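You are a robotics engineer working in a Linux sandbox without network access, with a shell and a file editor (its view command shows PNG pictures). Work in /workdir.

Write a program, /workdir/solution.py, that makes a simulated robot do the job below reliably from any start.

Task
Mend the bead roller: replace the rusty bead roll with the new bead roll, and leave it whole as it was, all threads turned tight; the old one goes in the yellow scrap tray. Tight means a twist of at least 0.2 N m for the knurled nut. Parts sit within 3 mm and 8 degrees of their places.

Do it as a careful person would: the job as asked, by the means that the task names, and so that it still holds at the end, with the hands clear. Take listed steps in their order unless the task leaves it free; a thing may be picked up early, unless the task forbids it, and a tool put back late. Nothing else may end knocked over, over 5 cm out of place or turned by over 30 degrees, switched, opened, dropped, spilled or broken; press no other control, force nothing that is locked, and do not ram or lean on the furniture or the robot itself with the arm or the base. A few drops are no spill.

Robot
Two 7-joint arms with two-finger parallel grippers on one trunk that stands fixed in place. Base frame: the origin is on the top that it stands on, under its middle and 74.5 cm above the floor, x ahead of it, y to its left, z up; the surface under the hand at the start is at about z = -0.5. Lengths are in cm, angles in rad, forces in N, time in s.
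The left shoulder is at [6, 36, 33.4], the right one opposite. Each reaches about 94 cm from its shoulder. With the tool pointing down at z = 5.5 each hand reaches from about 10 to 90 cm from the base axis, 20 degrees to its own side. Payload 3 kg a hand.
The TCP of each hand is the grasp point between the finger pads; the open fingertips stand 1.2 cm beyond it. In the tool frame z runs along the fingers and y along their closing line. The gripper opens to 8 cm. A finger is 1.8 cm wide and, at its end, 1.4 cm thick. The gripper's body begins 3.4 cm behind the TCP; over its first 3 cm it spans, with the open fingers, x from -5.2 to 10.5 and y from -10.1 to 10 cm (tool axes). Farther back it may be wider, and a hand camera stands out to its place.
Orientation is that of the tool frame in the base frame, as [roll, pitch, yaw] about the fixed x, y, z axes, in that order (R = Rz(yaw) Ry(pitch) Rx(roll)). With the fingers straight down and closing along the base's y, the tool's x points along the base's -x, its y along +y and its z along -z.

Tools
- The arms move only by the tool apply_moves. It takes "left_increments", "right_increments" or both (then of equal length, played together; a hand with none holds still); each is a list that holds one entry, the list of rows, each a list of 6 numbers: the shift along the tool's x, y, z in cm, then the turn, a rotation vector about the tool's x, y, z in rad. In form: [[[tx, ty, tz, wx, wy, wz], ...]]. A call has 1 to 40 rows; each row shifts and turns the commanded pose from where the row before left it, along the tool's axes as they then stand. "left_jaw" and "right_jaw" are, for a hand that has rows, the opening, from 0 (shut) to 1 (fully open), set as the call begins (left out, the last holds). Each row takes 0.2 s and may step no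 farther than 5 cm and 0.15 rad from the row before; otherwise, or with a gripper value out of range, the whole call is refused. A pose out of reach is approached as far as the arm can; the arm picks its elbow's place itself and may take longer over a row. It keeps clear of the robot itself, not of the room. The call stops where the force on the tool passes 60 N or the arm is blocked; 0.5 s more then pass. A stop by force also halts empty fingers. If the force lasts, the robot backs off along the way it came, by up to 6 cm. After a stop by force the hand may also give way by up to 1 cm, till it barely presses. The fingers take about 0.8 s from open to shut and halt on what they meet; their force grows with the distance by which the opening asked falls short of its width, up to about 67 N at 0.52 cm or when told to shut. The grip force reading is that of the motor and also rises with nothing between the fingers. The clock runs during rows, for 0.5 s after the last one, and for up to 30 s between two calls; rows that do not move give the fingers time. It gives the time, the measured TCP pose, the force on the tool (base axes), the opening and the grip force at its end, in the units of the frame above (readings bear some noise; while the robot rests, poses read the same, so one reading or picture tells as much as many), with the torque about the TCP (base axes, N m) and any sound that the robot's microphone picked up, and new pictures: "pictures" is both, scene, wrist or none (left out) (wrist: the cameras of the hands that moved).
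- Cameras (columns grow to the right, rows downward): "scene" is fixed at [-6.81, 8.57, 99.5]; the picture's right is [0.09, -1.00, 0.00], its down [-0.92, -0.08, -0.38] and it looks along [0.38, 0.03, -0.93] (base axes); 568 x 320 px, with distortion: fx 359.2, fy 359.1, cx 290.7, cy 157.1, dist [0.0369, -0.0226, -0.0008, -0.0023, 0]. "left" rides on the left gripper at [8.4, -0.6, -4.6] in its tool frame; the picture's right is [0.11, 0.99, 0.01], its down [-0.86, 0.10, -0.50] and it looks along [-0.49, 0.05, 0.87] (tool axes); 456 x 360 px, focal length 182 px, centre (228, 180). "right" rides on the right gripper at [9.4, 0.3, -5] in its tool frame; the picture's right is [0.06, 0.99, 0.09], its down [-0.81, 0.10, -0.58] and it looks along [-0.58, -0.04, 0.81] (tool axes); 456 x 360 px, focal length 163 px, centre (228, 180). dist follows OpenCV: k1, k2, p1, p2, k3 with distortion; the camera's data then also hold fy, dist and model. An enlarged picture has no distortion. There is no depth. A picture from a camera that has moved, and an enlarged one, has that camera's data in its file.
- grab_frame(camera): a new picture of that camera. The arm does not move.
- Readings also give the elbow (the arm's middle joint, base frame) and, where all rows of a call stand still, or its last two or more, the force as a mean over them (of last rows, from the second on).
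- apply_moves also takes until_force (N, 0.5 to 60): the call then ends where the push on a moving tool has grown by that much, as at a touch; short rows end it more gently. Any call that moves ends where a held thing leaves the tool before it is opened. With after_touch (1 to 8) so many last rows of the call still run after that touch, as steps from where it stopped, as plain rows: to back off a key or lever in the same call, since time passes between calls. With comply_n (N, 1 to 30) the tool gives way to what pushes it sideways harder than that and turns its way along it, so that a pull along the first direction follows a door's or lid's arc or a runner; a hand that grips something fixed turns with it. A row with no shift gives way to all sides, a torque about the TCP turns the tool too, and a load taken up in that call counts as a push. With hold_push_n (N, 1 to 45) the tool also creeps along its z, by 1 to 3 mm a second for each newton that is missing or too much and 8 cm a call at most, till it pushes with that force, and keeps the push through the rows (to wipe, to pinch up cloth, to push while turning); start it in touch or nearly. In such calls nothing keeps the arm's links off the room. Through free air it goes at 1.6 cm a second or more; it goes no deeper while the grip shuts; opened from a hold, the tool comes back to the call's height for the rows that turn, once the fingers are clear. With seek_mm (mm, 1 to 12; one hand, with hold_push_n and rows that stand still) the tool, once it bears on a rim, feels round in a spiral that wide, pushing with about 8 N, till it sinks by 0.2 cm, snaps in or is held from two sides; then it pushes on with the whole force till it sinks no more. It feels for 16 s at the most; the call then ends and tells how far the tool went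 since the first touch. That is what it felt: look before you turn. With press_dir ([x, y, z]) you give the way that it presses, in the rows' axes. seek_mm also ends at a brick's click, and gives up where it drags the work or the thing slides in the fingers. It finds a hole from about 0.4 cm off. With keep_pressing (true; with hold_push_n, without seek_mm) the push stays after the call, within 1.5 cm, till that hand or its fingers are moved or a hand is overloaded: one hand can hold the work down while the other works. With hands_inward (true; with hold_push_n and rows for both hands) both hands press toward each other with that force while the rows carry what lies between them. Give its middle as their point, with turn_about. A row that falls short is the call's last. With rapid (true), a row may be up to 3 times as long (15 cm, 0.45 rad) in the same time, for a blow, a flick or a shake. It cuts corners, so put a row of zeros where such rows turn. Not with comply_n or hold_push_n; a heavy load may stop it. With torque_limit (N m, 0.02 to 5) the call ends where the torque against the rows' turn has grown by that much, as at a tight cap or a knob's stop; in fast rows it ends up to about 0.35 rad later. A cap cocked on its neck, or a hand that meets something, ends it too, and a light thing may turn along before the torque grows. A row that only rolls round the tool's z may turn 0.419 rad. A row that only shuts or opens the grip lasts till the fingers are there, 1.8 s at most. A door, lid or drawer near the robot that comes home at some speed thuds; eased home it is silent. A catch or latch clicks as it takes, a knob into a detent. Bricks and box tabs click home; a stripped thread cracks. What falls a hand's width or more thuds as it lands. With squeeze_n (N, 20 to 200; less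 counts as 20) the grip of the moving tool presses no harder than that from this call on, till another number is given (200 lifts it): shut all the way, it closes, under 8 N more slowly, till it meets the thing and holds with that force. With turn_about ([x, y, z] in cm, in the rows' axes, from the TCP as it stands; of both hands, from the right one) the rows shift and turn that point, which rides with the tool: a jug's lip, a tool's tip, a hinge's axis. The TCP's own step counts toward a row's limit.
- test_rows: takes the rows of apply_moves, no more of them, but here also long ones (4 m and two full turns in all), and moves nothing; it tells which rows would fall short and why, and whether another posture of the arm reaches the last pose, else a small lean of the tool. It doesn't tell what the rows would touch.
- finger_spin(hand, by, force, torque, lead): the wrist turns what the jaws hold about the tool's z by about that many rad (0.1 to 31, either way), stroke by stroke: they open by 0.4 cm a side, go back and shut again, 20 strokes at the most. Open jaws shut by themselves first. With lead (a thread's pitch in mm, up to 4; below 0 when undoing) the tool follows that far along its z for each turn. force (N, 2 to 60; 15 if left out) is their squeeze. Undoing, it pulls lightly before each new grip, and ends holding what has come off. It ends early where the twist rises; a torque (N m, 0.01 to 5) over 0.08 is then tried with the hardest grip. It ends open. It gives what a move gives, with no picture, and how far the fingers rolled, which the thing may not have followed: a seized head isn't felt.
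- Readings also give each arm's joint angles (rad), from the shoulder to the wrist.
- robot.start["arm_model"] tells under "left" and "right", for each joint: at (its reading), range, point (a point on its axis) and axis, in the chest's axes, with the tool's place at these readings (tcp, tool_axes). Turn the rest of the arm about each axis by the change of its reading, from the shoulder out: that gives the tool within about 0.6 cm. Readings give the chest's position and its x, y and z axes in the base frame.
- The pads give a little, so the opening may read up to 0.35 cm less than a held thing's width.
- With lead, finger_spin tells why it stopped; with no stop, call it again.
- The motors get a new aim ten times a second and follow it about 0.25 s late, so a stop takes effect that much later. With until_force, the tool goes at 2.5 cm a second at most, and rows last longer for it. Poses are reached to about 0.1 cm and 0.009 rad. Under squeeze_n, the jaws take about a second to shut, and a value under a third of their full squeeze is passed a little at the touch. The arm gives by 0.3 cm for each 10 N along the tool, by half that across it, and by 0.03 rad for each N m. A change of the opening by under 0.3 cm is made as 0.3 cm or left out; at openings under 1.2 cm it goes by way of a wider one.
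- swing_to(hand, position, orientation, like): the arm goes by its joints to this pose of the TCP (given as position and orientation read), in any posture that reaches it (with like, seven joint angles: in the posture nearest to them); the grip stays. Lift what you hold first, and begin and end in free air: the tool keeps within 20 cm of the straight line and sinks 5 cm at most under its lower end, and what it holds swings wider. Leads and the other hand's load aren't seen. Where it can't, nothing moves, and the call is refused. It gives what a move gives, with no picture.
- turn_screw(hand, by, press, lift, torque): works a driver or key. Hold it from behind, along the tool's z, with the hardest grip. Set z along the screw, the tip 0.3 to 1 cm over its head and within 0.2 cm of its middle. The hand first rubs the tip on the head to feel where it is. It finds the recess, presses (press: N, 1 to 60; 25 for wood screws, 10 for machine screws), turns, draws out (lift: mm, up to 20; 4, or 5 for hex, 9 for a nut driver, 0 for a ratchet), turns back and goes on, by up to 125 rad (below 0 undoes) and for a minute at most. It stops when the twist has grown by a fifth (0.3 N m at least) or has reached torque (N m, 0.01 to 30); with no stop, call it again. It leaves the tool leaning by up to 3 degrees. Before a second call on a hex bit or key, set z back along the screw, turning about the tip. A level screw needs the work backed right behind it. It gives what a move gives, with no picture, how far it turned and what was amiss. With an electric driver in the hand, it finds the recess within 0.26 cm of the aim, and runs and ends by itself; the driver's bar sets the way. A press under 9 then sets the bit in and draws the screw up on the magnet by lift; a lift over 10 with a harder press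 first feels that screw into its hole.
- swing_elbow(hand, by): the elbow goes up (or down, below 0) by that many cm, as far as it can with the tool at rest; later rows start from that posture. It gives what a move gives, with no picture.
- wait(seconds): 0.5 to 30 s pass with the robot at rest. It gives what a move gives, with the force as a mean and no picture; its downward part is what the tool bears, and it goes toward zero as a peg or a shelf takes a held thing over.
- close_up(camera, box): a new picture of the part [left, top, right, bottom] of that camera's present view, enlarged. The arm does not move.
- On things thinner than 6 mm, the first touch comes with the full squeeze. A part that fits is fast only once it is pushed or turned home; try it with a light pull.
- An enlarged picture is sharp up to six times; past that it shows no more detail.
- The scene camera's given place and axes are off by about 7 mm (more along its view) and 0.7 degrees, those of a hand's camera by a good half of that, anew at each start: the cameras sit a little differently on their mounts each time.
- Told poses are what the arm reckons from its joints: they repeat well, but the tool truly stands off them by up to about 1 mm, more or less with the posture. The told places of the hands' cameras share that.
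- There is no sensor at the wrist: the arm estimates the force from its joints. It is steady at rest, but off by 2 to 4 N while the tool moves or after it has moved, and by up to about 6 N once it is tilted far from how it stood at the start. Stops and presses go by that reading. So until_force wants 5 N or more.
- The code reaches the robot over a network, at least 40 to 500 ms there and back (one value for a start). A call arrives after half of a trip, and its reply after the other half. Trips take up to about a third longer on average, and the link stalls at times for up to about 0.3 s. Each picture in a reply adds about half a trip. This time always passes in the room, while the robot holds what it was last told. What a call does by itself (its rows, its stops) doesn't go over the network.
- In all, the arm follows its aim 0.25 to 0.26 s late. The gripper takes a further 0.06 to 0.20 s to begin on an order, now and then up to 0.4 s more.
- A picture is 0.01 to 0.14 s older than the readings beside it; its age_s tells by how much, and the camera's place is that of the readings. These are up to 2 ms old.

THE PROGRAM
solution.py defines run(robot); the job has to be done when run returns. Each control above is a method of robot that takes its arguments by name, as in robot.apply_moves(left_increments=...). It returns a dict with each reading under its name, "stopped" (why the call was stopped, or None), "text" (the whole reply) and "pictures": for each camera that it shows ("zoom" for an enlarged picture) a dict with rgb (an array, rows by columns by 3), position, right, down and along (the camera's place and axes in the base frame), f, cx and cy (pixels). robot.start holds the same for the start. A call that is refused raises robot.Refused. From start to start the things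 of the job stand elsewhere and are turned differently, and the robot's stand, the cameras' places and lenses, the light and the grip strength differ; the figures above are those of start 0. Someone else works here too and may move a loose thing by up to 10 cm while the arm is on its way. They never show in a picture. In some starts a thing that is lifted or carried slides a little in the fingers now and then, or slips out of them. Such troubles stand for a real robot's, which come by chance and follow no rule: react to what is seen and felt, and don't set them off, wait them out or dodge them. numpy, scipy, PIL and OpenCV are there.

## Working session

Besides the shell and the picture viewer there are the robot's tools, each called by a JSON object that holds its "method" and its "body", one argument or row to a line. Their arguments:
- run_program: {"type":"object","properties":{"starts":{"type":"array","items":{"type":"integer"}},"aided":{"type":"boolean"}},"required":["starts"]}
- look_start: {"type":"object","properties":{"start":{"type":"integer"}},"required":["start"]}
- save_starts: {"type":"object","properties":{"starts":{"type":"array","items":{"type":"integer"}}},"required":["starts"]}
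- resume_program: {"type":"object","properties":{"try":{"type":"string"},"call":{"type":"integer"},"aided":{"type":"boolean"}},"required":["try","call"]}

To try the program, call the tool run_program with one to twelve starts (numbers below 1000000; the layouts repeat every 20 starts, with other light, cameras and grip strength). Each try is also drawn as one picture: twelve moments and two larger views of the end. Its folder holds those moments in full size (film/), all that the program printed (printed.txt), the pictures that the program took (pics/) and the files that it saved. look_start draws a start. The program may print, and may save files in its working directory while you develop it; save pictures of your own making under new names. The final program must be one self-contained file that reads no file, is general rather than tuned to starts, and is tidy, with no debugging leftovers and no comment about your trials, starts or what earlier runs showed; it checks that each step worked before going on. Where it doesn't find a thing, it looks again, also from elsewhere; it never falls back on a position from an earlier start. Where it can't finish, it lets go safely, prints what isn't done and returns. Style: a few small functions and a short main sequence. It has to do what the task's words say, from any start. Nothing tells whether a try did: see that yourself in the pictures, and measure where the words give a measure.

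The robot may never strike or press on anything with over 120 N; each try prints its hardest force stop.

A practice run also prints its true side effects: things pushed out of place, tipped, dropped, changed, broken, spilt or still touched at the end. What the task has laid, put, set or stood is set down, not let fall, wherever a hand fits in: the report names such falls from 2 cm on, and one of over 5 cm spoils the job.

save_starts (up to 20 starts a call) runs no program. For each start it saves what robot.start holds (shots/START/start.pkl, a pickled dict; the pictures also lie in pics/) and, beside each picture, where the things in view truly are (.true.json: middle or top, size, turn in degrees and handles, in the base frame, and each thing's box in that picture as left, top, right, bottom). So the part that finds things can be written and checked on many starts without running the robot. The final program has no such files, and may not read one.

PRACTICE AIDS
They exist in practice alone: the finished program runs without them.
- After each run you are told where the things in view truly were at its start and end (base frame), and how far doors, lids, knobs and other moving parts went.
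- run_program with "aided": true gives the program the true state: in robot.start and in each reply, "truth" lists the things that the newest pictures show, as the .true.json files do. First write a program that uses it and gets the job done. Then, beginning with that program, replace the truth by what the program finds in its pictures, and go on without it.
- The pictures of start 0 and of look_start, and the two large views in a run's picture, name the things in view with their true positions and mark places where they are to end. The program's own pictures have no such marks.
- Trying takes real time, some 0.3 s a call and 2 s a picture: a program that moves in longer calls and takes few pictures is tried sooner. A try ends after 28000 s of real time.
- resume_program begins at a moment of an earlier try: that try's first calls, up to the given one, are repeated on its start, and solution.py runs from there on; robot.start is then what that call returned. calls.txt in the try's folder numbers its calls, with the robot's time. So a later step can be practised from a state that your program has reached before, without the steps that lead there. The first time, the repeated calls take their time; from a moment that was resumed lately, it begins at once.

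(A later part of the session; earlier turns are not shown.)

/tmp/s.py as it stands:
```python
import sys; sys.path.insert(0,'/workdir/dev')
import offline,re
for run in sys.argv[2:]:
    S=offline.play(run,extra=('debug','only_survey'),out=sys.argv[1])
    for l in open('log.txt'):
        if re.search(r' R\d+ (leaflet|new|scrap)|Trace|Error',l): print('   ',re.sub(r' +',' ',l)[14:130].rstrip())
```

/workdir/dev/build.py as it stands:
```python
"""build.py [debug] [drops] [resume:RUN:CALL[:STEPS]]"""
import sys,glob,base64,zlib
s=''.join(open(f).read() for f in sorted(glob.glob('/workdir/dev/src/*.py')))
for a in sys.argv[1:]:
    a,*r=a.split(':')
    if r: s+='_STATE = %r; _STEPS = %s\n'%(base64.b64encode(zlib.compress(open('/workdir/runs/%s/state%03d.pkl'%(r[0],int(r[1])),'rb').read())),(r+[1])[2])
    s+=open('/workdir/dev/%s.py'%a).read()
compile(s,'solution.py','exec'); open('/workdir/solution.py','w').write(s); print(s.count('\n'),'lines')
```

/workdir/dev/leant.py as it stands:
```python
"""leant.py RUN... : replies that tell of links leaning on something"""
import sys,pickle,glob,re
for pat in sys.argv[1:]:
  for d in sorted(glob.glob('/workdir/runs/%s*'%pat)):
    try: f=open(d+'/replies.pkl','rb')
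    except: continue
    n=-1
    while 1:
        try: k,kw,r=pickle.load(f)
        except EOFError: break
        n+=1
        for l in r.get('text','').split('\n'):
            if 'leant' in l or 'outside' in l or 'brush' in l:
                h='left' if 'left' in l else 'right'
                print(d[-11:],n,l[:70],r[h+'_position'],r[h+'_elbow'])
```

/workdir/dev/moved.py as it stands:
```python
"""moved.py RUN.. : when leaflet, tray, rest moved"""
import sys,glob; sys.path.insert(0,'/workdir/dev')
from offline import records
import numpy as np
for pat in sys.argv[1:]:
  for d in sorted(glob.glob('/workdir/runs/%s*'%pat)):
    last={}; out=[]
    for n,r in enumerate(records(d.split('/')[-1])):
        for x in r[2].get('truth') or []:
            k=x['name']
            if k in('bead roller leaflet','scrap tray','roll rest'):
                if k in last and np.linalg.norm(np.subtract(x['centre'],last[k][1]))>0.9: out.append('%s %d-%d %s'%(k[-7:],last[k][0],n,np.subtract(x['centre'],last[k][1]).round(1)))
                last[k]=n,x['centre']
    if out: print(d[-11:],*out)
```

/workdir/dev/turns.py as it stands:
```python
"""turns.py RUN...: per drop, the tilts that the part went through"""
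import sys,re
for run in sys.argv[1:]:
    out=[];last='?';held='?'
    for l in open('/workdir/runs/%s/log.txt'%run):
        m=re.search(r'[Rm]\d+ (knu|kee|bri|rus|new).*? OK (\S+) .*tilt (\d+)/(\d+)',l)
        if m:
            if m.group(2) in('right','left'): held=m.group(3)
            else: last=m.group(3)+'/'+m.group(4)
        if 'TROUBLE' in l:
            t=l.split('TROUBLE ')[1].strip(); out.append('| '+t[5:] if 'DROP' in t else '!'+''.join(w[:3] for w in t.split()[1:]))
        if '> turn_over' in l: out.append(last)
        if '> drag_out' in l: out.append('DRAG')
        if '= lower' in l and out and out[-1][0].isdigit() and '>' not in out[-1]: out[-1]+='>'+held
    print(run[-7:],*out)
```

{"method": "run_program", "body": {
  "starts": [117,118,119,120,121,122,123,124,125,126,127,128],
  "aided": true
}}

```text
start 117: the program ran to its end; ended at 2102 s after 1097 calls; force stops 0; side effects: br scrap was pushed out of place; br scrap was dropped, not set down; picture: runs/043_start117/film.png
truly, at the start (base frame, cm): bead roller frame middle [25.1, 5.2, 5.0], turned -163.0 degrees; new bead roll middle [34.2, 34.6, 2.6], turned 22.0 degrees; bridge bar middle [25.1, 5.2, 9.1], turned -163.0 degrees; bearing keeper middle [29.7, 6.6, 7.5], turned -163.0 degrees; bearing keeper middle [20.6, 3.8, 7.5], turned -163.0 degrees; knurled nut middle [32.5, 7.5, 10.2], turned -163.0 degrees; knurled nut middle [17.8, 2.9, 10.2], turned -163.0 degrees; rusty bead roll middle [25.1, 5.2, 5.7], turned -163.0 degrees; yellow scrap tray top [31.5, -15.1, 0.1], turned -90.0 degrees; bead roller leaflet middle [55.6, 21.2, 12.9], turned -79.0 degrees; roll rest middle [33.3, 36.5, 1.4], turned -51.0 degrees; scrap tray middle [31.5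, -15.1, 1.2], turned -90.0 degrees
truly, at the end (base frame, cm): bead roller frame middle [24.7, 5.9, 5.0], turned -165.0 degrees; new bead roll middle [24.7, 5.9, 5.7], turned 14.0 degrees; bridge bar middle [24.6, 5.9, 9.1], turned -165.0 degrees; bearing keeper middle [29.3, 7.0, 7.5], turned -166.0 degrees; bearing keeper middle [20.1, 4.7, 7.5], turned -165.0 degrees; knurled nut middle [32.1, 7.8, 10.2], turned 35.0 degrees; knurled nut middle [17.3, 4.0, 10.2], turned -4.0 degrees; rusty bead roll middle [45.6, -41.7, 1.9], turned -135.0 degrees; yellow scrap tray top [44.8, -40.7, 0.1], turned -168.0 degrees; scrap tray middle [44.8, -40.7, 1.2], turned -168.0 degrees; roll rest middle [33.3, 36.5, 1.4], turned -51.0 degrees; shop rag middle [49.4, 90.3, 16.7], its own corners [[44.0, 96.5, 15.9], [50.9, 98.1, 16.0], [61.7, 89.8, 18.5], [46.2, 77.9, 16.1]], 53% lying open; orange t-shirt middle [15.8, 78.8, 3.8], its own corners (two of the hem, then the upper outer ends) [[4.9, 77.9, 0.4], [17.4, 80.1, -0.2], [7.0, 67.7, 0.7], [7.5, 85.0, -0.2]], the middle of its top edge [27.8, 77.7, 0.2], 13% lying open
Trying again: the rusty roll slipped out of the fingers.
Trying again: the rusty roll slipped out of the fingers.
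Trying again: the scrap tray was not where it had been.
Trying again: the new roll slipped out of the fingers.
Trying again: the keeper was not where it had been.
Trying again: the knurled nut was not where it had been.
Trying again: the knurled nut slipped out of the fingers.
The bead roller is mended.
clock 2102 calls 1097 pics 489 real 3793 cpu 500

start 118: the program ran to its end; ended at 1480 s after 533 calls; force stops 0; side effects: br block1 was dropped, not set down; picture: runs/043_start118/film.png
truly, at the start (base frame, cm): bead roller frame middle [25.8, 10.5, 5.0], turned -144.0 degrees; new bead roll middle [33.8, 38.3, 2.9], turned 97.0 degrees; bridge bar middle [25.8, 10.5, 9.0], turned -144.0 degrees; bearing keeper middle [29.6, 13.3, 7.5], turned -144.0 degrees; bearing keeper middle [21.9, 7.7, 7.5], turned -144.0 degrees; knurled nut middle [31.9, 15.0, 10.2], turned 149.0 degrees; knurled nut middle [19.6, 6.0, 10.1], turned -144.0 degrees; rusty bead roll middle [25.8, 10.5, 5.7], turned -144.0 degrees; yellow scrap tray top [36.2, -11.2, 0.1], turned -130.0 degrees; bead roller leaflet middle [60.8, 15.6, 13.0], turned -91.0 degrees; roll rest middle [33.9, 38.3, 1.4], turned -83.0 degrees; scrap tray middle [36.2, -11.2, 1.2], turned -130.0 degrees
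truly, at the end (base frame, cm): bead roller frame middle [25.7, 10.5, 5.0], turned -144.0 degrees; new bead roll middle [33.8, 38.3, 2.9], turned 97.0 degrees; bridge bar middle [37.2, -11.5, 3.0], turned -172.0 degrees; bearing keeper middle [51.4, -21.5, 0.9], turned -73.0 degrees; bearing keeper middle [42.1, 5.9, 0.9], turned -165.0 degrees; knurled nut middle [34.6, 26.9, 0.4], turned 90.0 degrees; knurled nut middle [33.2, 6.2, 0.4], turned -60.0 degrees; rusty bead roll middle [42.0, -25.7, 1.5], turned 73.0 degrees; yellow scrap tray top [36.2, -11.1, 0.1], turned -130.0 degrees; roll rest middle [33.9, 38.3, 1.4], turned -83.0 degrees
Trying again: the knurled nut slipped out of the fingers.
Trying again: the right arm has not got all the way.
Trying again: the rusty roll cannot be set down there.
Trying again: the rusty roll cannot be set down there.
Trying again: the rusty roll cannot be set down there.
Trying again: the rusty roll cannot be set down there.
Trying again: the rusty roll cannot be set down there.
Trying again: the rusty roll cannot be set down there.
Giving up: the rusty roll cannot be set down there. Not done: scrap (rusty roll), fit (new roll), fit (keeper), fit (keeper), fit (bridge bar), screw on (knurled nut), screw on (knurled nut), put back (bridge bar).
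clock 1480 calls 533 pics 218 real 2954 cpu 437

start 119: the program ran to its end; ended at 2388 s after 1127 calls; force stops 0; side effects: br roll was dropped, not set down; br nut0 was dropped, not set down; br nut1 was dropped, not set down; br bridge was dropped, not set down; picture: runs/043_start119/film.png
truly, at the start (base frame, cm): bead roller frame middle [31.6, 9.5, 5.3], turned -169.0 degrees; new bead roll middle [35.8, 41.5, 2.9], turned 27.0 degrees; bridge bar middle [31.6, 9.5, 9.5], turned -169.0 degrees; bearing keeper middle [36.4, 10.5, 7.9], turned -169.0 degrees; bearing keeper middle [26.8, 8.6, 7.9], turned -169.0 degrees; knurled nut middle [39.2, 11.0, 10.7], turned -13.0 degrees; knurled nut middle [24.0, 8.0, 10.8], turned -113.0 degrees; rusty bead roll middle [31.6, 9.5, 6.1], turned -169.0 degrees; yellow scrap tray top [38.2, -21.6, 0.3], turned -114.0 degrees; bead roller leaflet middle [59.8, 8.2, 13.2], turned -90.0 degrees; roll rest middle [33.9, 42.1, 1.7], turned -108.0 degrees; scrap tray middle [38.2, -21.6, 1.4], turned -114.0 degrees
truly, at the end (base frame, cm): bead roller frame middle [31.4, 9.6, 5.3], turned -168.0 degrees; new bead roll middle [31.4, 9.6, 6.0], turned -168.0 degrees; bridge bar middle [31.4, 9.7, 9.5], turned -168.0 degrees; bearing keeper middle [36.1, 10.7, 7.9], turned -168.0 degrees; bearing keeper middle [26.7, 8.7, 7.9], turned 12.0 degrees; knurled nut middle [39.0, 11.3, 10.6], turned -22.0 degrees; knurled nut middle [23.8, 8.0, 10.6], turned -1.0 degrees; rusty bead roll middle [38.8, -22.2, 2.1], turned -148.0 degrees; yellow scrap tray top [38.4, -21.7, 0.3], turned -115.0 degrees; roll rest middle [33.9, 42.1, 1.7], turned -108.0 degrees
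Trying again: the keeper was not where it had been.
Trying again: the bridge bar was not where it had been.
The bead roller is mended.
clock 2388 calls 1127 pics 524 real 4184 cpu 606

start 120: the program ran to its end; ended at 3686 s after 1639 calls; force stops 0; side effects: br nut0 was dropped, not set down; br bridge was dropped, not set down; br nut1 was dropped, not set down; picture: runs/043_start120/film.png
truly, at the start (base frame, cm): bead roller frame middle [28.7, 10.1, 5.0], turned -125.0 degrees; new bead roll middle [27.6, 41.6, 2.5], turned 37.0 degrees; bridge bar middle [28.7, 10.1, 9.2], turned -125.0 degrees; knurled nut middle [33.3, 16.6, 10.4], turned -103.0 degrees; knurled nut middle [24.2, 3.6, 10.4], turned -163.0 degrees; rusty bead roll middle [28.7, 10.1, 5.7], turned -125.0 degrees; bead roller leaflet middle [52.5, 5.4, 12.8], turned -91.0 degrees
truly, at the end (base frame, cm): bead roller frame middle [28.7, 10.1, 5.0], turned -125.0 degrees; new bead roll middle [28.7, 10.1, 5.7], turned -124.0 degrees; bridge bar middle [28.7, 10.1, 9.2], turned -125.0 degrees; knurled nut middle [46.9, -6.1, 0.9], turned 145.0 degrees; knurled nut middle [14.9, -4.4, 0.2], turned -12.0 degrees; rusty bead roll middle [24.3, -13.1, 1.8], turned 30.0 degrees; yellow scrap tray top [24.3, -13.6, -0.1], turned -92.0 degrees; roll rest middle [26.8, 41.9, 1.3], turned -88.0 degrees; shop rag middle [56.1, 88.4, 16.6], its own corners [[51.5, 95.3, 15.8], [58.6, 96.0, 15.8], [68.1, 86.2, 18.4], [51.3, 76.6, 16.0]], 53% lying open; orange t-shirt middle [21.2, 81.5, 3.6], its own corners (two of the hem, then the upper outer ends) [[10.3, 82.2, 0.3], [23.0, 82.6, -0.3], [11.0, 71.7, 0.6], [13.9, 88.7, -0.4]], the middle of its top edge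 [33.0, 78.8, 0.1], 13% lying open
Trying again: the knurled nut slipped out of the fingers.
Trying again: the new roll slipped out of the fingers.
Trying again: the keeper was not where it had been.
Trying again: the keeper slipped out of the fingers.
Trying again: the keeper slipped out of the fingers.
Trying again: the keeper slipped out of the fingers.
Trying again: the knurled nut was not where it had been.
Giving up: the knurled nut is nowhere to be seen. Not done: screw on (knurled nut), screw on (knurled nut), put back (bridge bar).
clock 3686 calls 1639 pics 823 real 5060 cpu 899

start 121: the program ran to its end; ended at 2506 s after 1124 calls; force stops 0; side effects: br nut1 was dropped, not set down; br nut0 was dropped, not set down; br roll was dropped, not set down; picture: runs/043_start121/film.png
truly, at the start (base frame, cm): bead roller frame middle [22.5, 11.0, 5.3], turned -125.0 degrees; new bead roll middle [32.1, 36.6, 2.8], turned 157.0 degrees; bridge bar middle [22.5, 11.0, 9.6], turned -125.0 degrees; bearing keeper middle [25.4, 15.1, 8.0], turned -125.0 degrees; bearing keeper middle [19.7, 6.9, 8.0], turned -125.0 degrees; knurled nut middle [27.1, 17.6, 10.9], turned -169.0 degrees; knurled nut middle [18.0, 4.4, 10.9], turned -111.0 degrees; rusty bead roll middle [22.5, 11.0, 6.1], turned -125.0 degrees; bead roller leaflet middle [51.7, 9.4, 13.1], turned -92.0 degrees; roll rest middle [32.9, 38.7, 1.6], turned -96.0 degrees
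truly, at the end (base frame, cm): bead roller frame middle [22.5, 11.0, 5.3], turned -124.0 degrees; new bead roll middle [22.5, 11.1, 6.1], turned -124.0 degrees; bridge bar middle [22.5, 11.1, 9.6], turned -124.0 degrees; bearing keeper middle [25.3, 15.1, 8.0], turned -124.0 degrees; bearing keeper middle [19.7, 6.9, 8.0], turned 56.0 degrees; knurled nut middle [26.9, 17.7, 10.7], turned 123.0 degrees; knurled nut middle [18.0, 4.4, 10.7], turned -33.0 degrees; rusty bead roll middle [22.4, -15.9, 2.1], turned -106.0 degrees; yellow scrap tray top [22.2, -15.9, 0.2], turned -111.0 degrees; roll rest middle [32.9, 38.6, 1.6], turned -96.0 degrees
Trying again: the knurled nut was not where it had been.
The bead roller is mended.
clock 2506 calls 1124 pics 514 real 4255 cpu 704

start 122: the program ran to its end; ended at 3015 s after 1033 calls; force stops 1, the hardest at 60 N; side effects: br nut0 was dropped, not set down; br block1 was dropped, not set down; picture: runs/043_start122/film.png
truly, at the start (base frame, cm): bead roller frame middle [21.3, 1.1, 5.2], turned -82.0 degrees; new bead roll middle [23.5, 33.4, 2.8], turned -167.0 degrees; bridge bar middle [21.3, 1.1, 9.3], turned -82.0 degrees; knurled nut middle [20.2, 8.6, 10.5], turned 79.0 degrees; knurled nut middle [22.4, -6.5, 10.4], turned 39.0 degrees; rusty bead roll middle [21.3, 1.1, 6.0], turned -82.0 degrees; yellow scrap tray top [28.1, -27.1, 0.3], turned -112.0 degrees; bead roller leaflet middle [51.5, 12.4, 13.2], turned -85.0 degrees; scrap tray middle [28.1, -27.1, 1.4], turned -112.0 degrees
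truly, at the end (base frame, cm): bead roller frame middle [21.3, 1.0, 5.2], turned -82.0 degrees; new bead roll middle [21.3, 1.0, 5.9], turned 98.0 degrees; bridge bar middle [51.0, -27.0, 0.3], turned -135.0 degrees; bearing keeper middle [20.6, 5.7, 7.7], turned 98.0 degrees; bearing keeper middle [21.1, 37.3, 2.4], turned -171.0 degrees; knurled nut middle [29.0, 17.5, 0.6], turned -119.0 degrees; knurled nut middle [44.9, -38.8, 0.6], turned 22.0 degrees; rusty bead roll middle [25.2, -25.6, 2.1], turned -100.0 degrees; yellow scrap tray top [28.1, -27.1, 0.3], turned -112.0 degrees; roll rest middle [22.7, 34.4, 1.7], turned -81.0 degrees; orange t-shirt middle [9.1, 71.2, 4.1], its own corners (two of the hem, then the upper outer ends) [[-1.8, 70.3, 0.7], [10.7, 72.6, 0.1], [0.4, 60.1, 1.0], [0.8, 77.3, 0.1]], the middle of its top edge [21.1, 70.3, 0.5], 13% lying open
Trying again: the left arm has not got all the way.
Trying again: the new roll slipped out of the fingers.
Giving up: the keeper is nowhere to be seen. Not done: fit (keeper), fit (bridge bar), screw on (knurled nut), screw on (knurled nut), put back (bridge bar).
clock 3015 calls 1033 pics 543 real 4688 cpu 1045

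start 123: the program ran to its end; ended at 1217 s after 626 calls; force stops 0; side effects: none; picture: runs/043_start123/film.png
truly, at the start (base frame, cm): bead roller frame middle [28.9, 21.4, 4.7], turned -115.0 degrees; new bead roll middle [28.5, 47.1, 2.2], turned 152.0 degrees; bridge bar middle [28.9, 21.4, 8.9], turned -115.0 degrees; bearing keeper middle [30.9, 25.8, 7.3], turned -115.0 degrees; bearing keeper middle [26.8, 16.9, 7.3], turned -115.0 degrees; knurled nut middle [32.2, 28.5, 10.0], turned -115.0 degrees; knurled nut middle [25.6, 14.3, 10.0], turned -115.0 degrees; rusty bead roll middle [28.9, 21.4, 5.4], turned -115.0 degrees; yellow scrap tray top [33.1, -11.4, -0.3], turned -88.0 degrees; bead roller leaflet middle [56.7, 19.9, 12.5], turned -92.0 degrees; roll rest middle [27.7, 45.9, 1.0], turned -93.0 degrees; scrap tray middle [33.1, -11.4, 0.8], turned -88.0 degrees; shop rag middle [54.2, 92.0, 16.3], its own corners [[49.1, 98.5, 15.5], [56.1, 99.7, 15.6], [66.4, 90.8, 18.1], [50.3, 79.8, 15.7]], 53% lying open
truly, at the end (base frame, cm): bead roller frame middle [29.0, 21.4, 4.7], turned -114.0 degrees; new bead roll middle [28.5, 47.1, 2.2], turned 152.0 degrees; bridge bar middle [29.0, 21.5, 8.9], turned -114.0 degrees; bearing keeper middle [31.0, 25.9, 7.3], turned -114.0 degrees; bearing keeper middle [27.0, 17.0, 7.3], turned -114.0 degrees; knurled nut middle [27.4, 21.1, 10.0], turned -8.0 degrees; knurled nut middle [36.0, 6.0, 0.0], turned -22.0 degrees; rusty bead roll middle [29.0, 21.4, 5.4], turned -114.0 degrees; yellow scrap tray top [33.1, -11.4, -0.3], turned -88.0 degrees; roll rest middle [27.7, 45.9, 1.0], turned -93.0 degrees; shop rag middle [54.2, 92.0, 16.3], its own corners [[49.1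, 98.5, 15.5], [56.1, 99.7, 15.6], [66.4, 90.8, 18.1], [50.3, 79.8, 15.7]], 53% lying open; orange t-shirt middle [20.0, 82.4, 3.4], its own corners (two of the hem, then the upper outer ends) [[9.0, 82.2, 0.0], [21.7, 83.7, -0.6], [10.5, 71.9, 0.3], [12.1, 89.1, -0.6]], the middle of its top edge [31.9, 80.7, -0.2], 13% lying open
Trying again: no hand can get at the bridge bar.
Trying again: no hand can get at the bridge bar.
Trying again: no hand can get at the bridge bar.
Trying again: no hand can get at the bridge bar.
Trying again: no hand can get at the bridge bar.
Trying again: no hand can get at the bridge bar.
Trying again: no hand can get at the bridge bar.
Giving up: no hand can get at the bridge bar. Not done: lay aside (bridge bar), lay aside (keeper), lay aside (keeper), scrap (rusty roll), fit (new roll), fit (keeper), fit (keeper), fit (bridge bar), screw on (knurled nut), screw on (knurled nut), put back (bridge bar).
clock 1217 calls 626 pics 331 real 1918 cpu 179

start 124: the program ran to its end; ended at 1063 s after 454 calls; force stops 0; side effects: br bridge was dropped, not set down; picture: runs/043_start124/film.png
truly, at the start (base frame, cm): bead roller frame middle [27.5, 10.3, 5.3], turned -90.0 degrees; new bead roll middle [28.0, 37.6, 2.9], turned -138.0 degrees; bridge bar middle [27.5, 10.3, 9.5], turned -90.0 degrees; knurled nut middle [27.5, 18.1, 10.8], turned -39.0 degrees; knurled nut middle [27.6, 2.6, 10.7], turned 41.0 degrees; rusty bead roll middle [27.5, 10.3, 6.1], turned -90.0 degrees; yellow scrap tray top [27.6, -16.2, 0.3], turned -70.0 degrees; bead roller leaflet middle [52.9, 17.2, 13.2], turned -90.0 degrees; roll rest middle [30.5, 38.2, 1.7], turned -109.0 degrees; scrap tray middle [27.6, -16.2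, 1.4], turned -70.0 degrees
truly, at the end (base frame, cm): bead roller frame middle [27.5, 10.3, 5.3], turned -90.0 degrees; new bead roll middle [28.1, 37.7, 2.9], turned -138.0 degrees; bridge bar middle [44.1, -16.2, 0.4], turned -82.0 degrees; bearing keeper middle [57.7, -21.8, 1.2], turned 106.0 degrees; bearing keeper middle [44.2, 6.9, 1.0], turned 121.0 degrees; knurled nut middle [42.6, -30.1, 0.6], turned -152.0 degrees; knurled nut middle [49.7, -17.5, 0.6], turned 88.0 degrees; rusty bead roll middle [27.5, 10.3, 6.1], turned -90.0 degrees; yellow scrap tray top [27.6, -16.2, 0.3], turned -70.0 degrees; roll rest middle [30.5, 38.2, 1.7], turned -109.0 degrees; shop rag middle [51.0, 91.5, 17.0], its own corners [[45.9, 98.0, 16.2], [52.9, 99.2, 16.3], [63.1, 90.1, 18.8], [47.0, 79.4, 16.4]], 53% lying open
Trying again: no hand can get at the keeper.
Trying again: no hand can get at the keeper.
Trying again: no hand can get at the keeper.
Trying again: no hand can get at the keeper.
Trying again: no hand can get at the keeper.
Trying again: no hand can get at the keeper.
Giving up: no hand can get at the keeper. Not done: lay aside (keeper), scrap (rusty roll), fit (new roll), fit (keeper), fit (keeper), fit (bridge bar), screw on (knurled nut), screw on (knurled nut), put back (bridge bar).
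clock 1063 calls 454 pics 214 real 2735 cpu 502

start 125: the program ran to its end; ended at 4748 s after 2566 calls; force stops 0; side effects: br nut1 was dropped, not set down; picture: runs/043_start125/film.png
truly, at the start (base frame, cm): bead roller frame middle [23.1, 11.1, 4.9], turned -70.0 degrees; new bead roll middle [32.5, 39.7, 2.6], turned -172.0 degrees; bridge bar middle [23.1, 11.1, 9.0], turned -70.0 degrees; bearing keeper middle [21.5, 15.5, 7.4], turned -70.0 degrees; bearing keeper middle [24.8, 6.7, 7.4], turned -70.0 degrees; knurled nut middle [20.5, 18.1, 10.2], turned 173.0 degrees; knurled nut middle [25.7, 4.1, 10.1], turned 88.0 degrees; rusty bead roll middle [23.1, 11.1, 5.6], turned -70.0 degrees; yellow scrap tray top [33.5, -14.1, 0.1], turned -93.0 degrees; bead roller leaflet middle [61.7, 14.3, 13.0], turned -94.0 degrees; roll rest middle [34.4, 39.9, 1.4], turned -66.0 degrees
truly, at the end (base frame, cm): bead roller frame middle [28.0, 8.9, 4.9], turned -69.0 degrees; new bead roll middle [28.0, 8.9, 5.6], turned -69.0 degrees; bridge bar middle [28.0, 9.0, 9.0], turned -69.0 degrees; bearing keeper middle [26.3, 13.2, 7.4], turned -69.0 degrees; bearing keeper middle [29.6, 4.5, 7.4], turned 112.0 degrees; knurled nut middle [25.4, 15.9, 10.6], turned -98.0 degrees; knurled nut middle [33.7, 22.4, 0.4], turned -24.0 degrees; rusty bead roll middle [32.0, -14.9, 1.9], turned -103.0 degrees; yellow scrap tray top [33.5, -14.1, 0.1], turned -93.0 degrees; roll rest middle [34.4, 39.9, 1.4], turned -67.0 degrees; orange t-shirt middle [26.5, 84.5, 3.8], its own corners (two of the hem, then the upper outer ends) [[15.5, 84.7, 0.5], [28.2, 85.7, -0.1], [16.7, 74.3, 0.8], [18.9, 91.5, -0.2]], the middle of its top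 edge [38.3, 82.3, 0.3], 13% lying open
Trying again: the keeper slipped out of the fingers.
Trying again: the keeper does not stay upright.
Trying again: the keeper does not stay upright.
Trying again: the keeper does not stay upright.
Trying again: the keeper does not stay upright.
Trying again: the keeper slipped out of the fingers.
Trying again: the knurled nut has not caught its thread.
Trying again: the knurled nut has not caught its thread.
Trying again: the knurled nut has not caught its thread.
Trying again: the knurled nut has not caught its thread.
Trying again: the knurled nut has not caught its thread.
Trying again: the knurled nut has not caught its thread.
Giving up: the knurled nut has not caught its thread. Not done: screw on (knurled nut), screw on (knurled nut), put back (bridge bar).
clock 4748 calls 2566 pics 1322 real 6737 cpu 1563

start 126: the program ran to its end; ended at 892 s after 372 calls; force stops 0; side effects: br bridge was dropped, not set down; br nut1 was dropped, not set down; br nut0 was dropped, not set down; picture: runs/043_start126/film.png
truly, at the start (base frame, cm): bead roller frame middle [35.9, 1.4, 4.8], turned -98.0 degrees; new bead roll middle [35.0, 27.8, 2.4], turned 17.0 degrees; bridge bar middle [35.9, 1.4, 9.0], turned -98.0 degrees; bearing keeper middle [36.5, 6.2, 7.4], turned -98.0 degrees; bearing keeper middle [35.3, -3.4, 7.4], turned -98.0 degrees; knurled nut middle [36.9, 9.1, 10.0], turned -98.0 degrees; knurled nut middle [34.9, -6.2, 10.0], turned -98.0 degrees; rusty bead roll middle [35.9, 1.4, 5.6], turned -98.0 degrees; yellow scrap tray top [32.0, -24.5, -0.1], turned -106.0 degrees; bead roller leaflet middle [57.6, 1.4, 12.7], turned -95.0 degrees; roll rest middle [35.5, 26.8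, 1.2], turned -118.0 degrees; scrap tray middle [32.0, -24.5, 1.0], turned -106.0 degrees
truly, at the end (base frame, cm): bead roller frame middle [35.9, 1.4, 4.8], turned -97.0 degrees; new bead roll middle [35.0, 27.8, 2.4], turned 17.0 degrees; bridge bar middle [42.6, -7.2, -0.1], turned -116.0 degrees; bearing keeper middle [36.5, 6.1, 7.4], turned -98.0 degrees; bearing keeper middle [35.2, -3.4, 7.4], turned -97.0 degrees; knurled nut middle [38.8, 42.6, 0.2], turned -119.0 degrees; knurled nut middle [34.1, -25.1, 0.6], turned -6.0 degrees; rusty bead roll middle [35.9, 1.4, 5.5], turned -97.0 degrees; yellow scrap tray top [32.0, -24.5, -0.1], turned -106.0 degrees; orange t-shirt middle [29.3, 71.3, 3.6], its own corners (two of the hem, then the upper outer ends) [[18.4, 72.4, 0.2], [31.1, 72.3, -0.4], [18.6, 61.9, 0.6], [22.2, 78.8, -0.4]], the middle of its top edge [40.8, 68.1, 0.0], 13% lying open; shop rag middle [64.3, 76.6, 16.6], its own corners [[60.1, 83.7, 15.7], [67.2, 84.0, 15.8], [76.3, 73.9, 18.3], [59.0, 65.0, 15.9]], 53% lying open
Trying again: no hand can get at the bridge bar.
Trying again: no hand can get at the bridge bar.
Trying again: no hand can get at the bridge bar.
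Trying again: no hand can get at the bridge bar.
Trying again: no hand can get at the bridge bar.
Trying again: no hand can get at the bridge bar.
Giving up: no hand can get at the bridge bar. Not done: lay aside (bridge bar), lay aside (keeper), lay aside (keeper), scrap (rusty roll), fit (new roll), fit (keeper), fit (keeper), fit (bridge bar), screw on (knurled nut), screw on (knurled nut), put back (bridge bar).
clock 892 calls 372 pics 169 real 2305 cpu 374

start 127: the program ran to its end; ended at 2986 s after 1401 calls; force stops 0; side effects: bead roller leaflet on the floor; br nut1 was dropped, not set down; br block1 was dropped, not set down; br bridge was dropped, not set down; picture: runs/043_start127/film.png
truly, at the start (base frame, cm): bead roller frame middle [26.4, 15.1, 5.2], turned -75.0 degrees; new bead roll middle [25.9, 40.6, 2.8], turned -161.0 degrees; bridge bar middle [26.4, 15.1, 9.3], turned -75.0 degrees; bearing keeper middle [25.1, 19.7, 7.7], turned -75.0 degrees; bearing keeper middle [27.6, 10.5, 7.7], turned -75.0 degrees; knurled nut middle [24.4, 22.4, 10.4], turned 170.0 degrees; knurled nut middle [28.3, 7.8, 10.5], turned 177.0 degrees; rusty bead roll middle [26.4, 15.1, 5.9], turned -75.0 degrees; bead roller leaflet middle [49.1, 11.8, 13.2], turned -96.0 degrees; roll rest middle [25.3, 42.3, 1.6], turned -89.0 degrees
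truly, at the end (base frame, cm): bead roller frame middle [26.5, 14.6, 5.2], turned -75.0 degrees; new bead roll middle [26.5, 14.6, 5.9], turned 105.0 degrees; bridge bar middle [26.5, 14.7, 9.3], turned -75.0 degrees; bearing keeper middle [25.2, 19.2, 7.7], turned 105.0 degrees; bearing keeper middle [27.7, 10.0, 7.7], turned 105.0 degrees; knurled nut middle [28.4, 7.3, 10.3], turned 115.0 degrees; knurled nut middle [24.5, 22.0, 10.3], turned 177.0 degrees; rusty bead roll middle [23.6, -15.9, 2.0], turned -61.0 degrees; yellow scrap tray top [22.3, -16.0, 0.3], turned -75.0 degrees; roll rest middle [25.0, 42.2, 1.6], turned -89.0 degrees; shop rag middle [55.3, 86.2, 17.0], its own corners [[51.1, 93.3, 16.1], [58.2, 93.7, 16.2], [67.3, 83.5, 18.8], [49.9, 74.7, 16.4]], 53% lying open; orange t-shirt middle [20.2, 81.1, 4.0], its own corners (two of the hem, then the upper outer ends) [[9.3, 82.3, 0.7], [22.0, 82.1, 0.0], [9.5, 71.8, 1.0], [13.2, 88.7, 0.0]], the middle of its top edge [31.8, 77.8, 0.4], 13% lying open
Trying again: the new roll slipped out of the fingers.
Trying again: the bridge bar slipped out of the fingers.
Trying again: the knurled nut was not where it had been.
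The bead roller is mended.
clock 2986 calls 1401 pics 680 real 4817 cpu 774

start 128: the program ran to its end; ended at 2442 s after 950 calls; force stops 0; side effects: br block0 was dropped, not set down; br bridge was dropped, not set down; br nut0 was dropped, not set down; picture: runs/043_start128/film.png
truly, at the start (base frame, cm): bead roller frame middle [23.2, 11.6, 5.0], turned -159.0 degrees; new bead roll middle [25.7, 43.4, 2.6], turned -156.0 degrees; bridge bar middle [23.2, 11.6, 9.2], turned -159.0 degrees; knurled nut middle [30.4, 14.4, 10.5], turned -30.0 degrees; knurled nut middle [15.9, 8.8, 10.5], turned 3.0 degrees; yellow scrap tray top [31.7, -12.9, 0.1], turned -89.0 degrees; bead roller leaflet middle [52.9, 8.7, 13.0], turned -85.0 degrees; roll rest middle [22.9, 44.3, 1.4], turned -84.0 degrees
truly, at the end (base frame, cm): bead roller frame middle [23.2, 11.6, 5.0], turned -159.0 degrees; new bead roll middle [23.1, 11.6, 5.8], turned 21.0 degrees; bridge bar middle [28.5, -4.8, 2.3], turned -179.0 degrees; bearing keeper middle [48.0, -27.1, 0.9], turned 150.0 degrees; bearing keeper middle [33.2, -9.6, 1.1], turned 85.0 degrees; knurled nut middle [36.0, -14.5, 0.7], turned -106.0 degrees; knurled nut middle [33.8, 5.6, 0.4], turned -104.0 degrees; rusty bead roll middle [29.7, -13.6, 1.9], turned 103.0 degrees; yellow scrap tray top [31.7, -12.9, 0.1], turned -89.0 degrees; roll rest middle [22.9, 44.3, 1.4], turned -84.0 degrees
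Trying again: the hand met something on its way to the rusty roll.
Trying again: the hand met something on its way to the rusty roll.
Trying again: the rusty roll does not stay upright.
Trying again: the hand met something on its way to the keeper.
Trying again: the hand met something on its way to the keeper.
Trying again: the keeper was not where it had been.
Trying again: the hand met something on its way to the keeper.
Trying again: the hand met something on its way to the keeper.
Trying again: the hand met something on its way to the keeper.
Giving up: the hand met something on its way to the keeper. Not done: fit (keeper), fit (keeper), fit (bridge bar), screw on (knurled nut), screw on (knurled nut), put back (bridge bar).
clock 2442 calls 950 pics 447 real 4040 cpu 682
```

```bash
cd /workdir; cp -r dev/src dev/src_v8; cat /tmp/dryall.txt | sed 's/^.*_start//; s/ [0-9. rl]* |//' | cut -c1-150; python3 dev/turns.py 043_start117 043_start127 | cut -c1-600; python3 dev/leant.py 043 | head; python3 dev/moved.py 043
```

```text
70 knu[39 -3] knu[33 27] bri[ 48 -24] kee[ 42 -15] kee[39 27] | clear (1.3, 0.0, 176) strain (3.0, 0.51, 98)
71 knu[36 0] knu[33 24] bri[ 48 -30] kee[36 9] kee[39 18] new[48 51] | clear (1.38, 0.0, 167) strain (3.0, 0.64, 223)
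72 knu[39 18] knu[33 21] bri[ 60 -42] kee[18 9] kee[30 15] new[54 39] | clear (1.57, 0.0, 80) strain (6.22, 0.39, 123)
73 knu[18 9] knu[36 27] bri[ 54 -24] kee[ 51 -12] kee[ 48 -18] new[51 57] | clear (1.57, 0.0, 82) strain (3.46, 0.0, 43)
74 knu[18 -3] knu[36 27] bri[ 57 -30] kee[ 57 -21] kee[ 42 -36] new[42 51] | clear (1.56, 0.0, 80) strain (3.17, 1.21, 108)
75 knu[18 9] knu[30 -6] bri[ 51 -39] kee[30 21] kee[39 -6] new[51 42] | clear (1.56, 0.0, 91) strain (3.07, 0.6, 119)
76 knu[18 -3] knu[39 42] bri[ 45 -36] kee[33 24] kee[ 51 -33] new[36 54] | clear (1.57, 0.0, 88) strain (1.82, 1.36, 116)
77 knu[33 21] knu[ 48 -15] bri[ 54 -30] kee[ 57 -18] kee[ 45 -30] | clear (1.57, 0.0, 80) strain (3.03, 0.43, 107)
78 knu[39 24] knu[39 6] bri[ 54 -27] kee[42 18] kee[30 0] | clear (1.57, 0.0, 90) strain (4.02, 0.59, 109)
79 knu[33 24] knu[30 -6] bri[ 57 -33] kee[39 -3] kee[39 24] | clear (1.57, 0.0, 80) strain (6.53, 0.34, 202)
tart117 | knu | knu | bri | kee | kee 40/40>3 | rus 5/4 !rusrolslioutofthefin !rusrolslioutofthefin !scrtrawasnotwheithadbee | new !newrolslioutofthefin !keewasnotwheithadbee 0/0 | kee | kee | bri 0/0 DRAG | knu 0/0>7 !knunutwasnotwheithadbee !knunutslioutofthefin
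tart127 | knu 0/0>1 | knu | bri 4/4>4 | kee 90/91>66 67/66>22 | kee 90/90>19 | rus !newrolslioutofthefin | kee 180/180 DRAG 180/180>114 90/90>18 | bri 0/1 !bribarslioutofthefin 0/1>0 | knu 180/179>109 90/90>76 90/82>62 !knunutwasnotwheithadbee 180/179 | knu 180/179>99 90/91>19
43_start118 307 the right forearm leant on something, up to 23 N [56.48, -19.57, 8.3] [31.59, -23.08, 49.1]
43_start119 363 the right forearm leant on something, up to 5 N [70.09, -24.94, 10.3] [28.02, -19.4, 51.0]
43_start119 366 the right forearm leant on something, up to 7 N [64.93, -30.99, 10.24] [24.91, -14.99, 49.81]
43_start117 ap tray 325-326 [0.3 0.9 0. ] ap tray 326-327 [-2.5  0.3  2.5] ap tray 328-329 [ 15.1 -27.6  -0.2] ap tray 329-330 [ 0.   0.1 18.2] ap tray 330-331 [  0.4   1.3 -20.5]
43_start120 leaflet 1249-1250 [ 5.8 -0.1  0. ]
43_start124 leaflet 268-269 [1.8 3.2 0. ]
43_start127 leaflet 62-63 [ 0.9 -0.2  0. ]
```

```bash
cd /workdir; awk 'length>120{print FILENAME": "FNR}' dev/src/*.py; python3 dev/build.py && grep -c "_D\[\|truth\|open(" solution.py
```

```text
1590 lines
0
```

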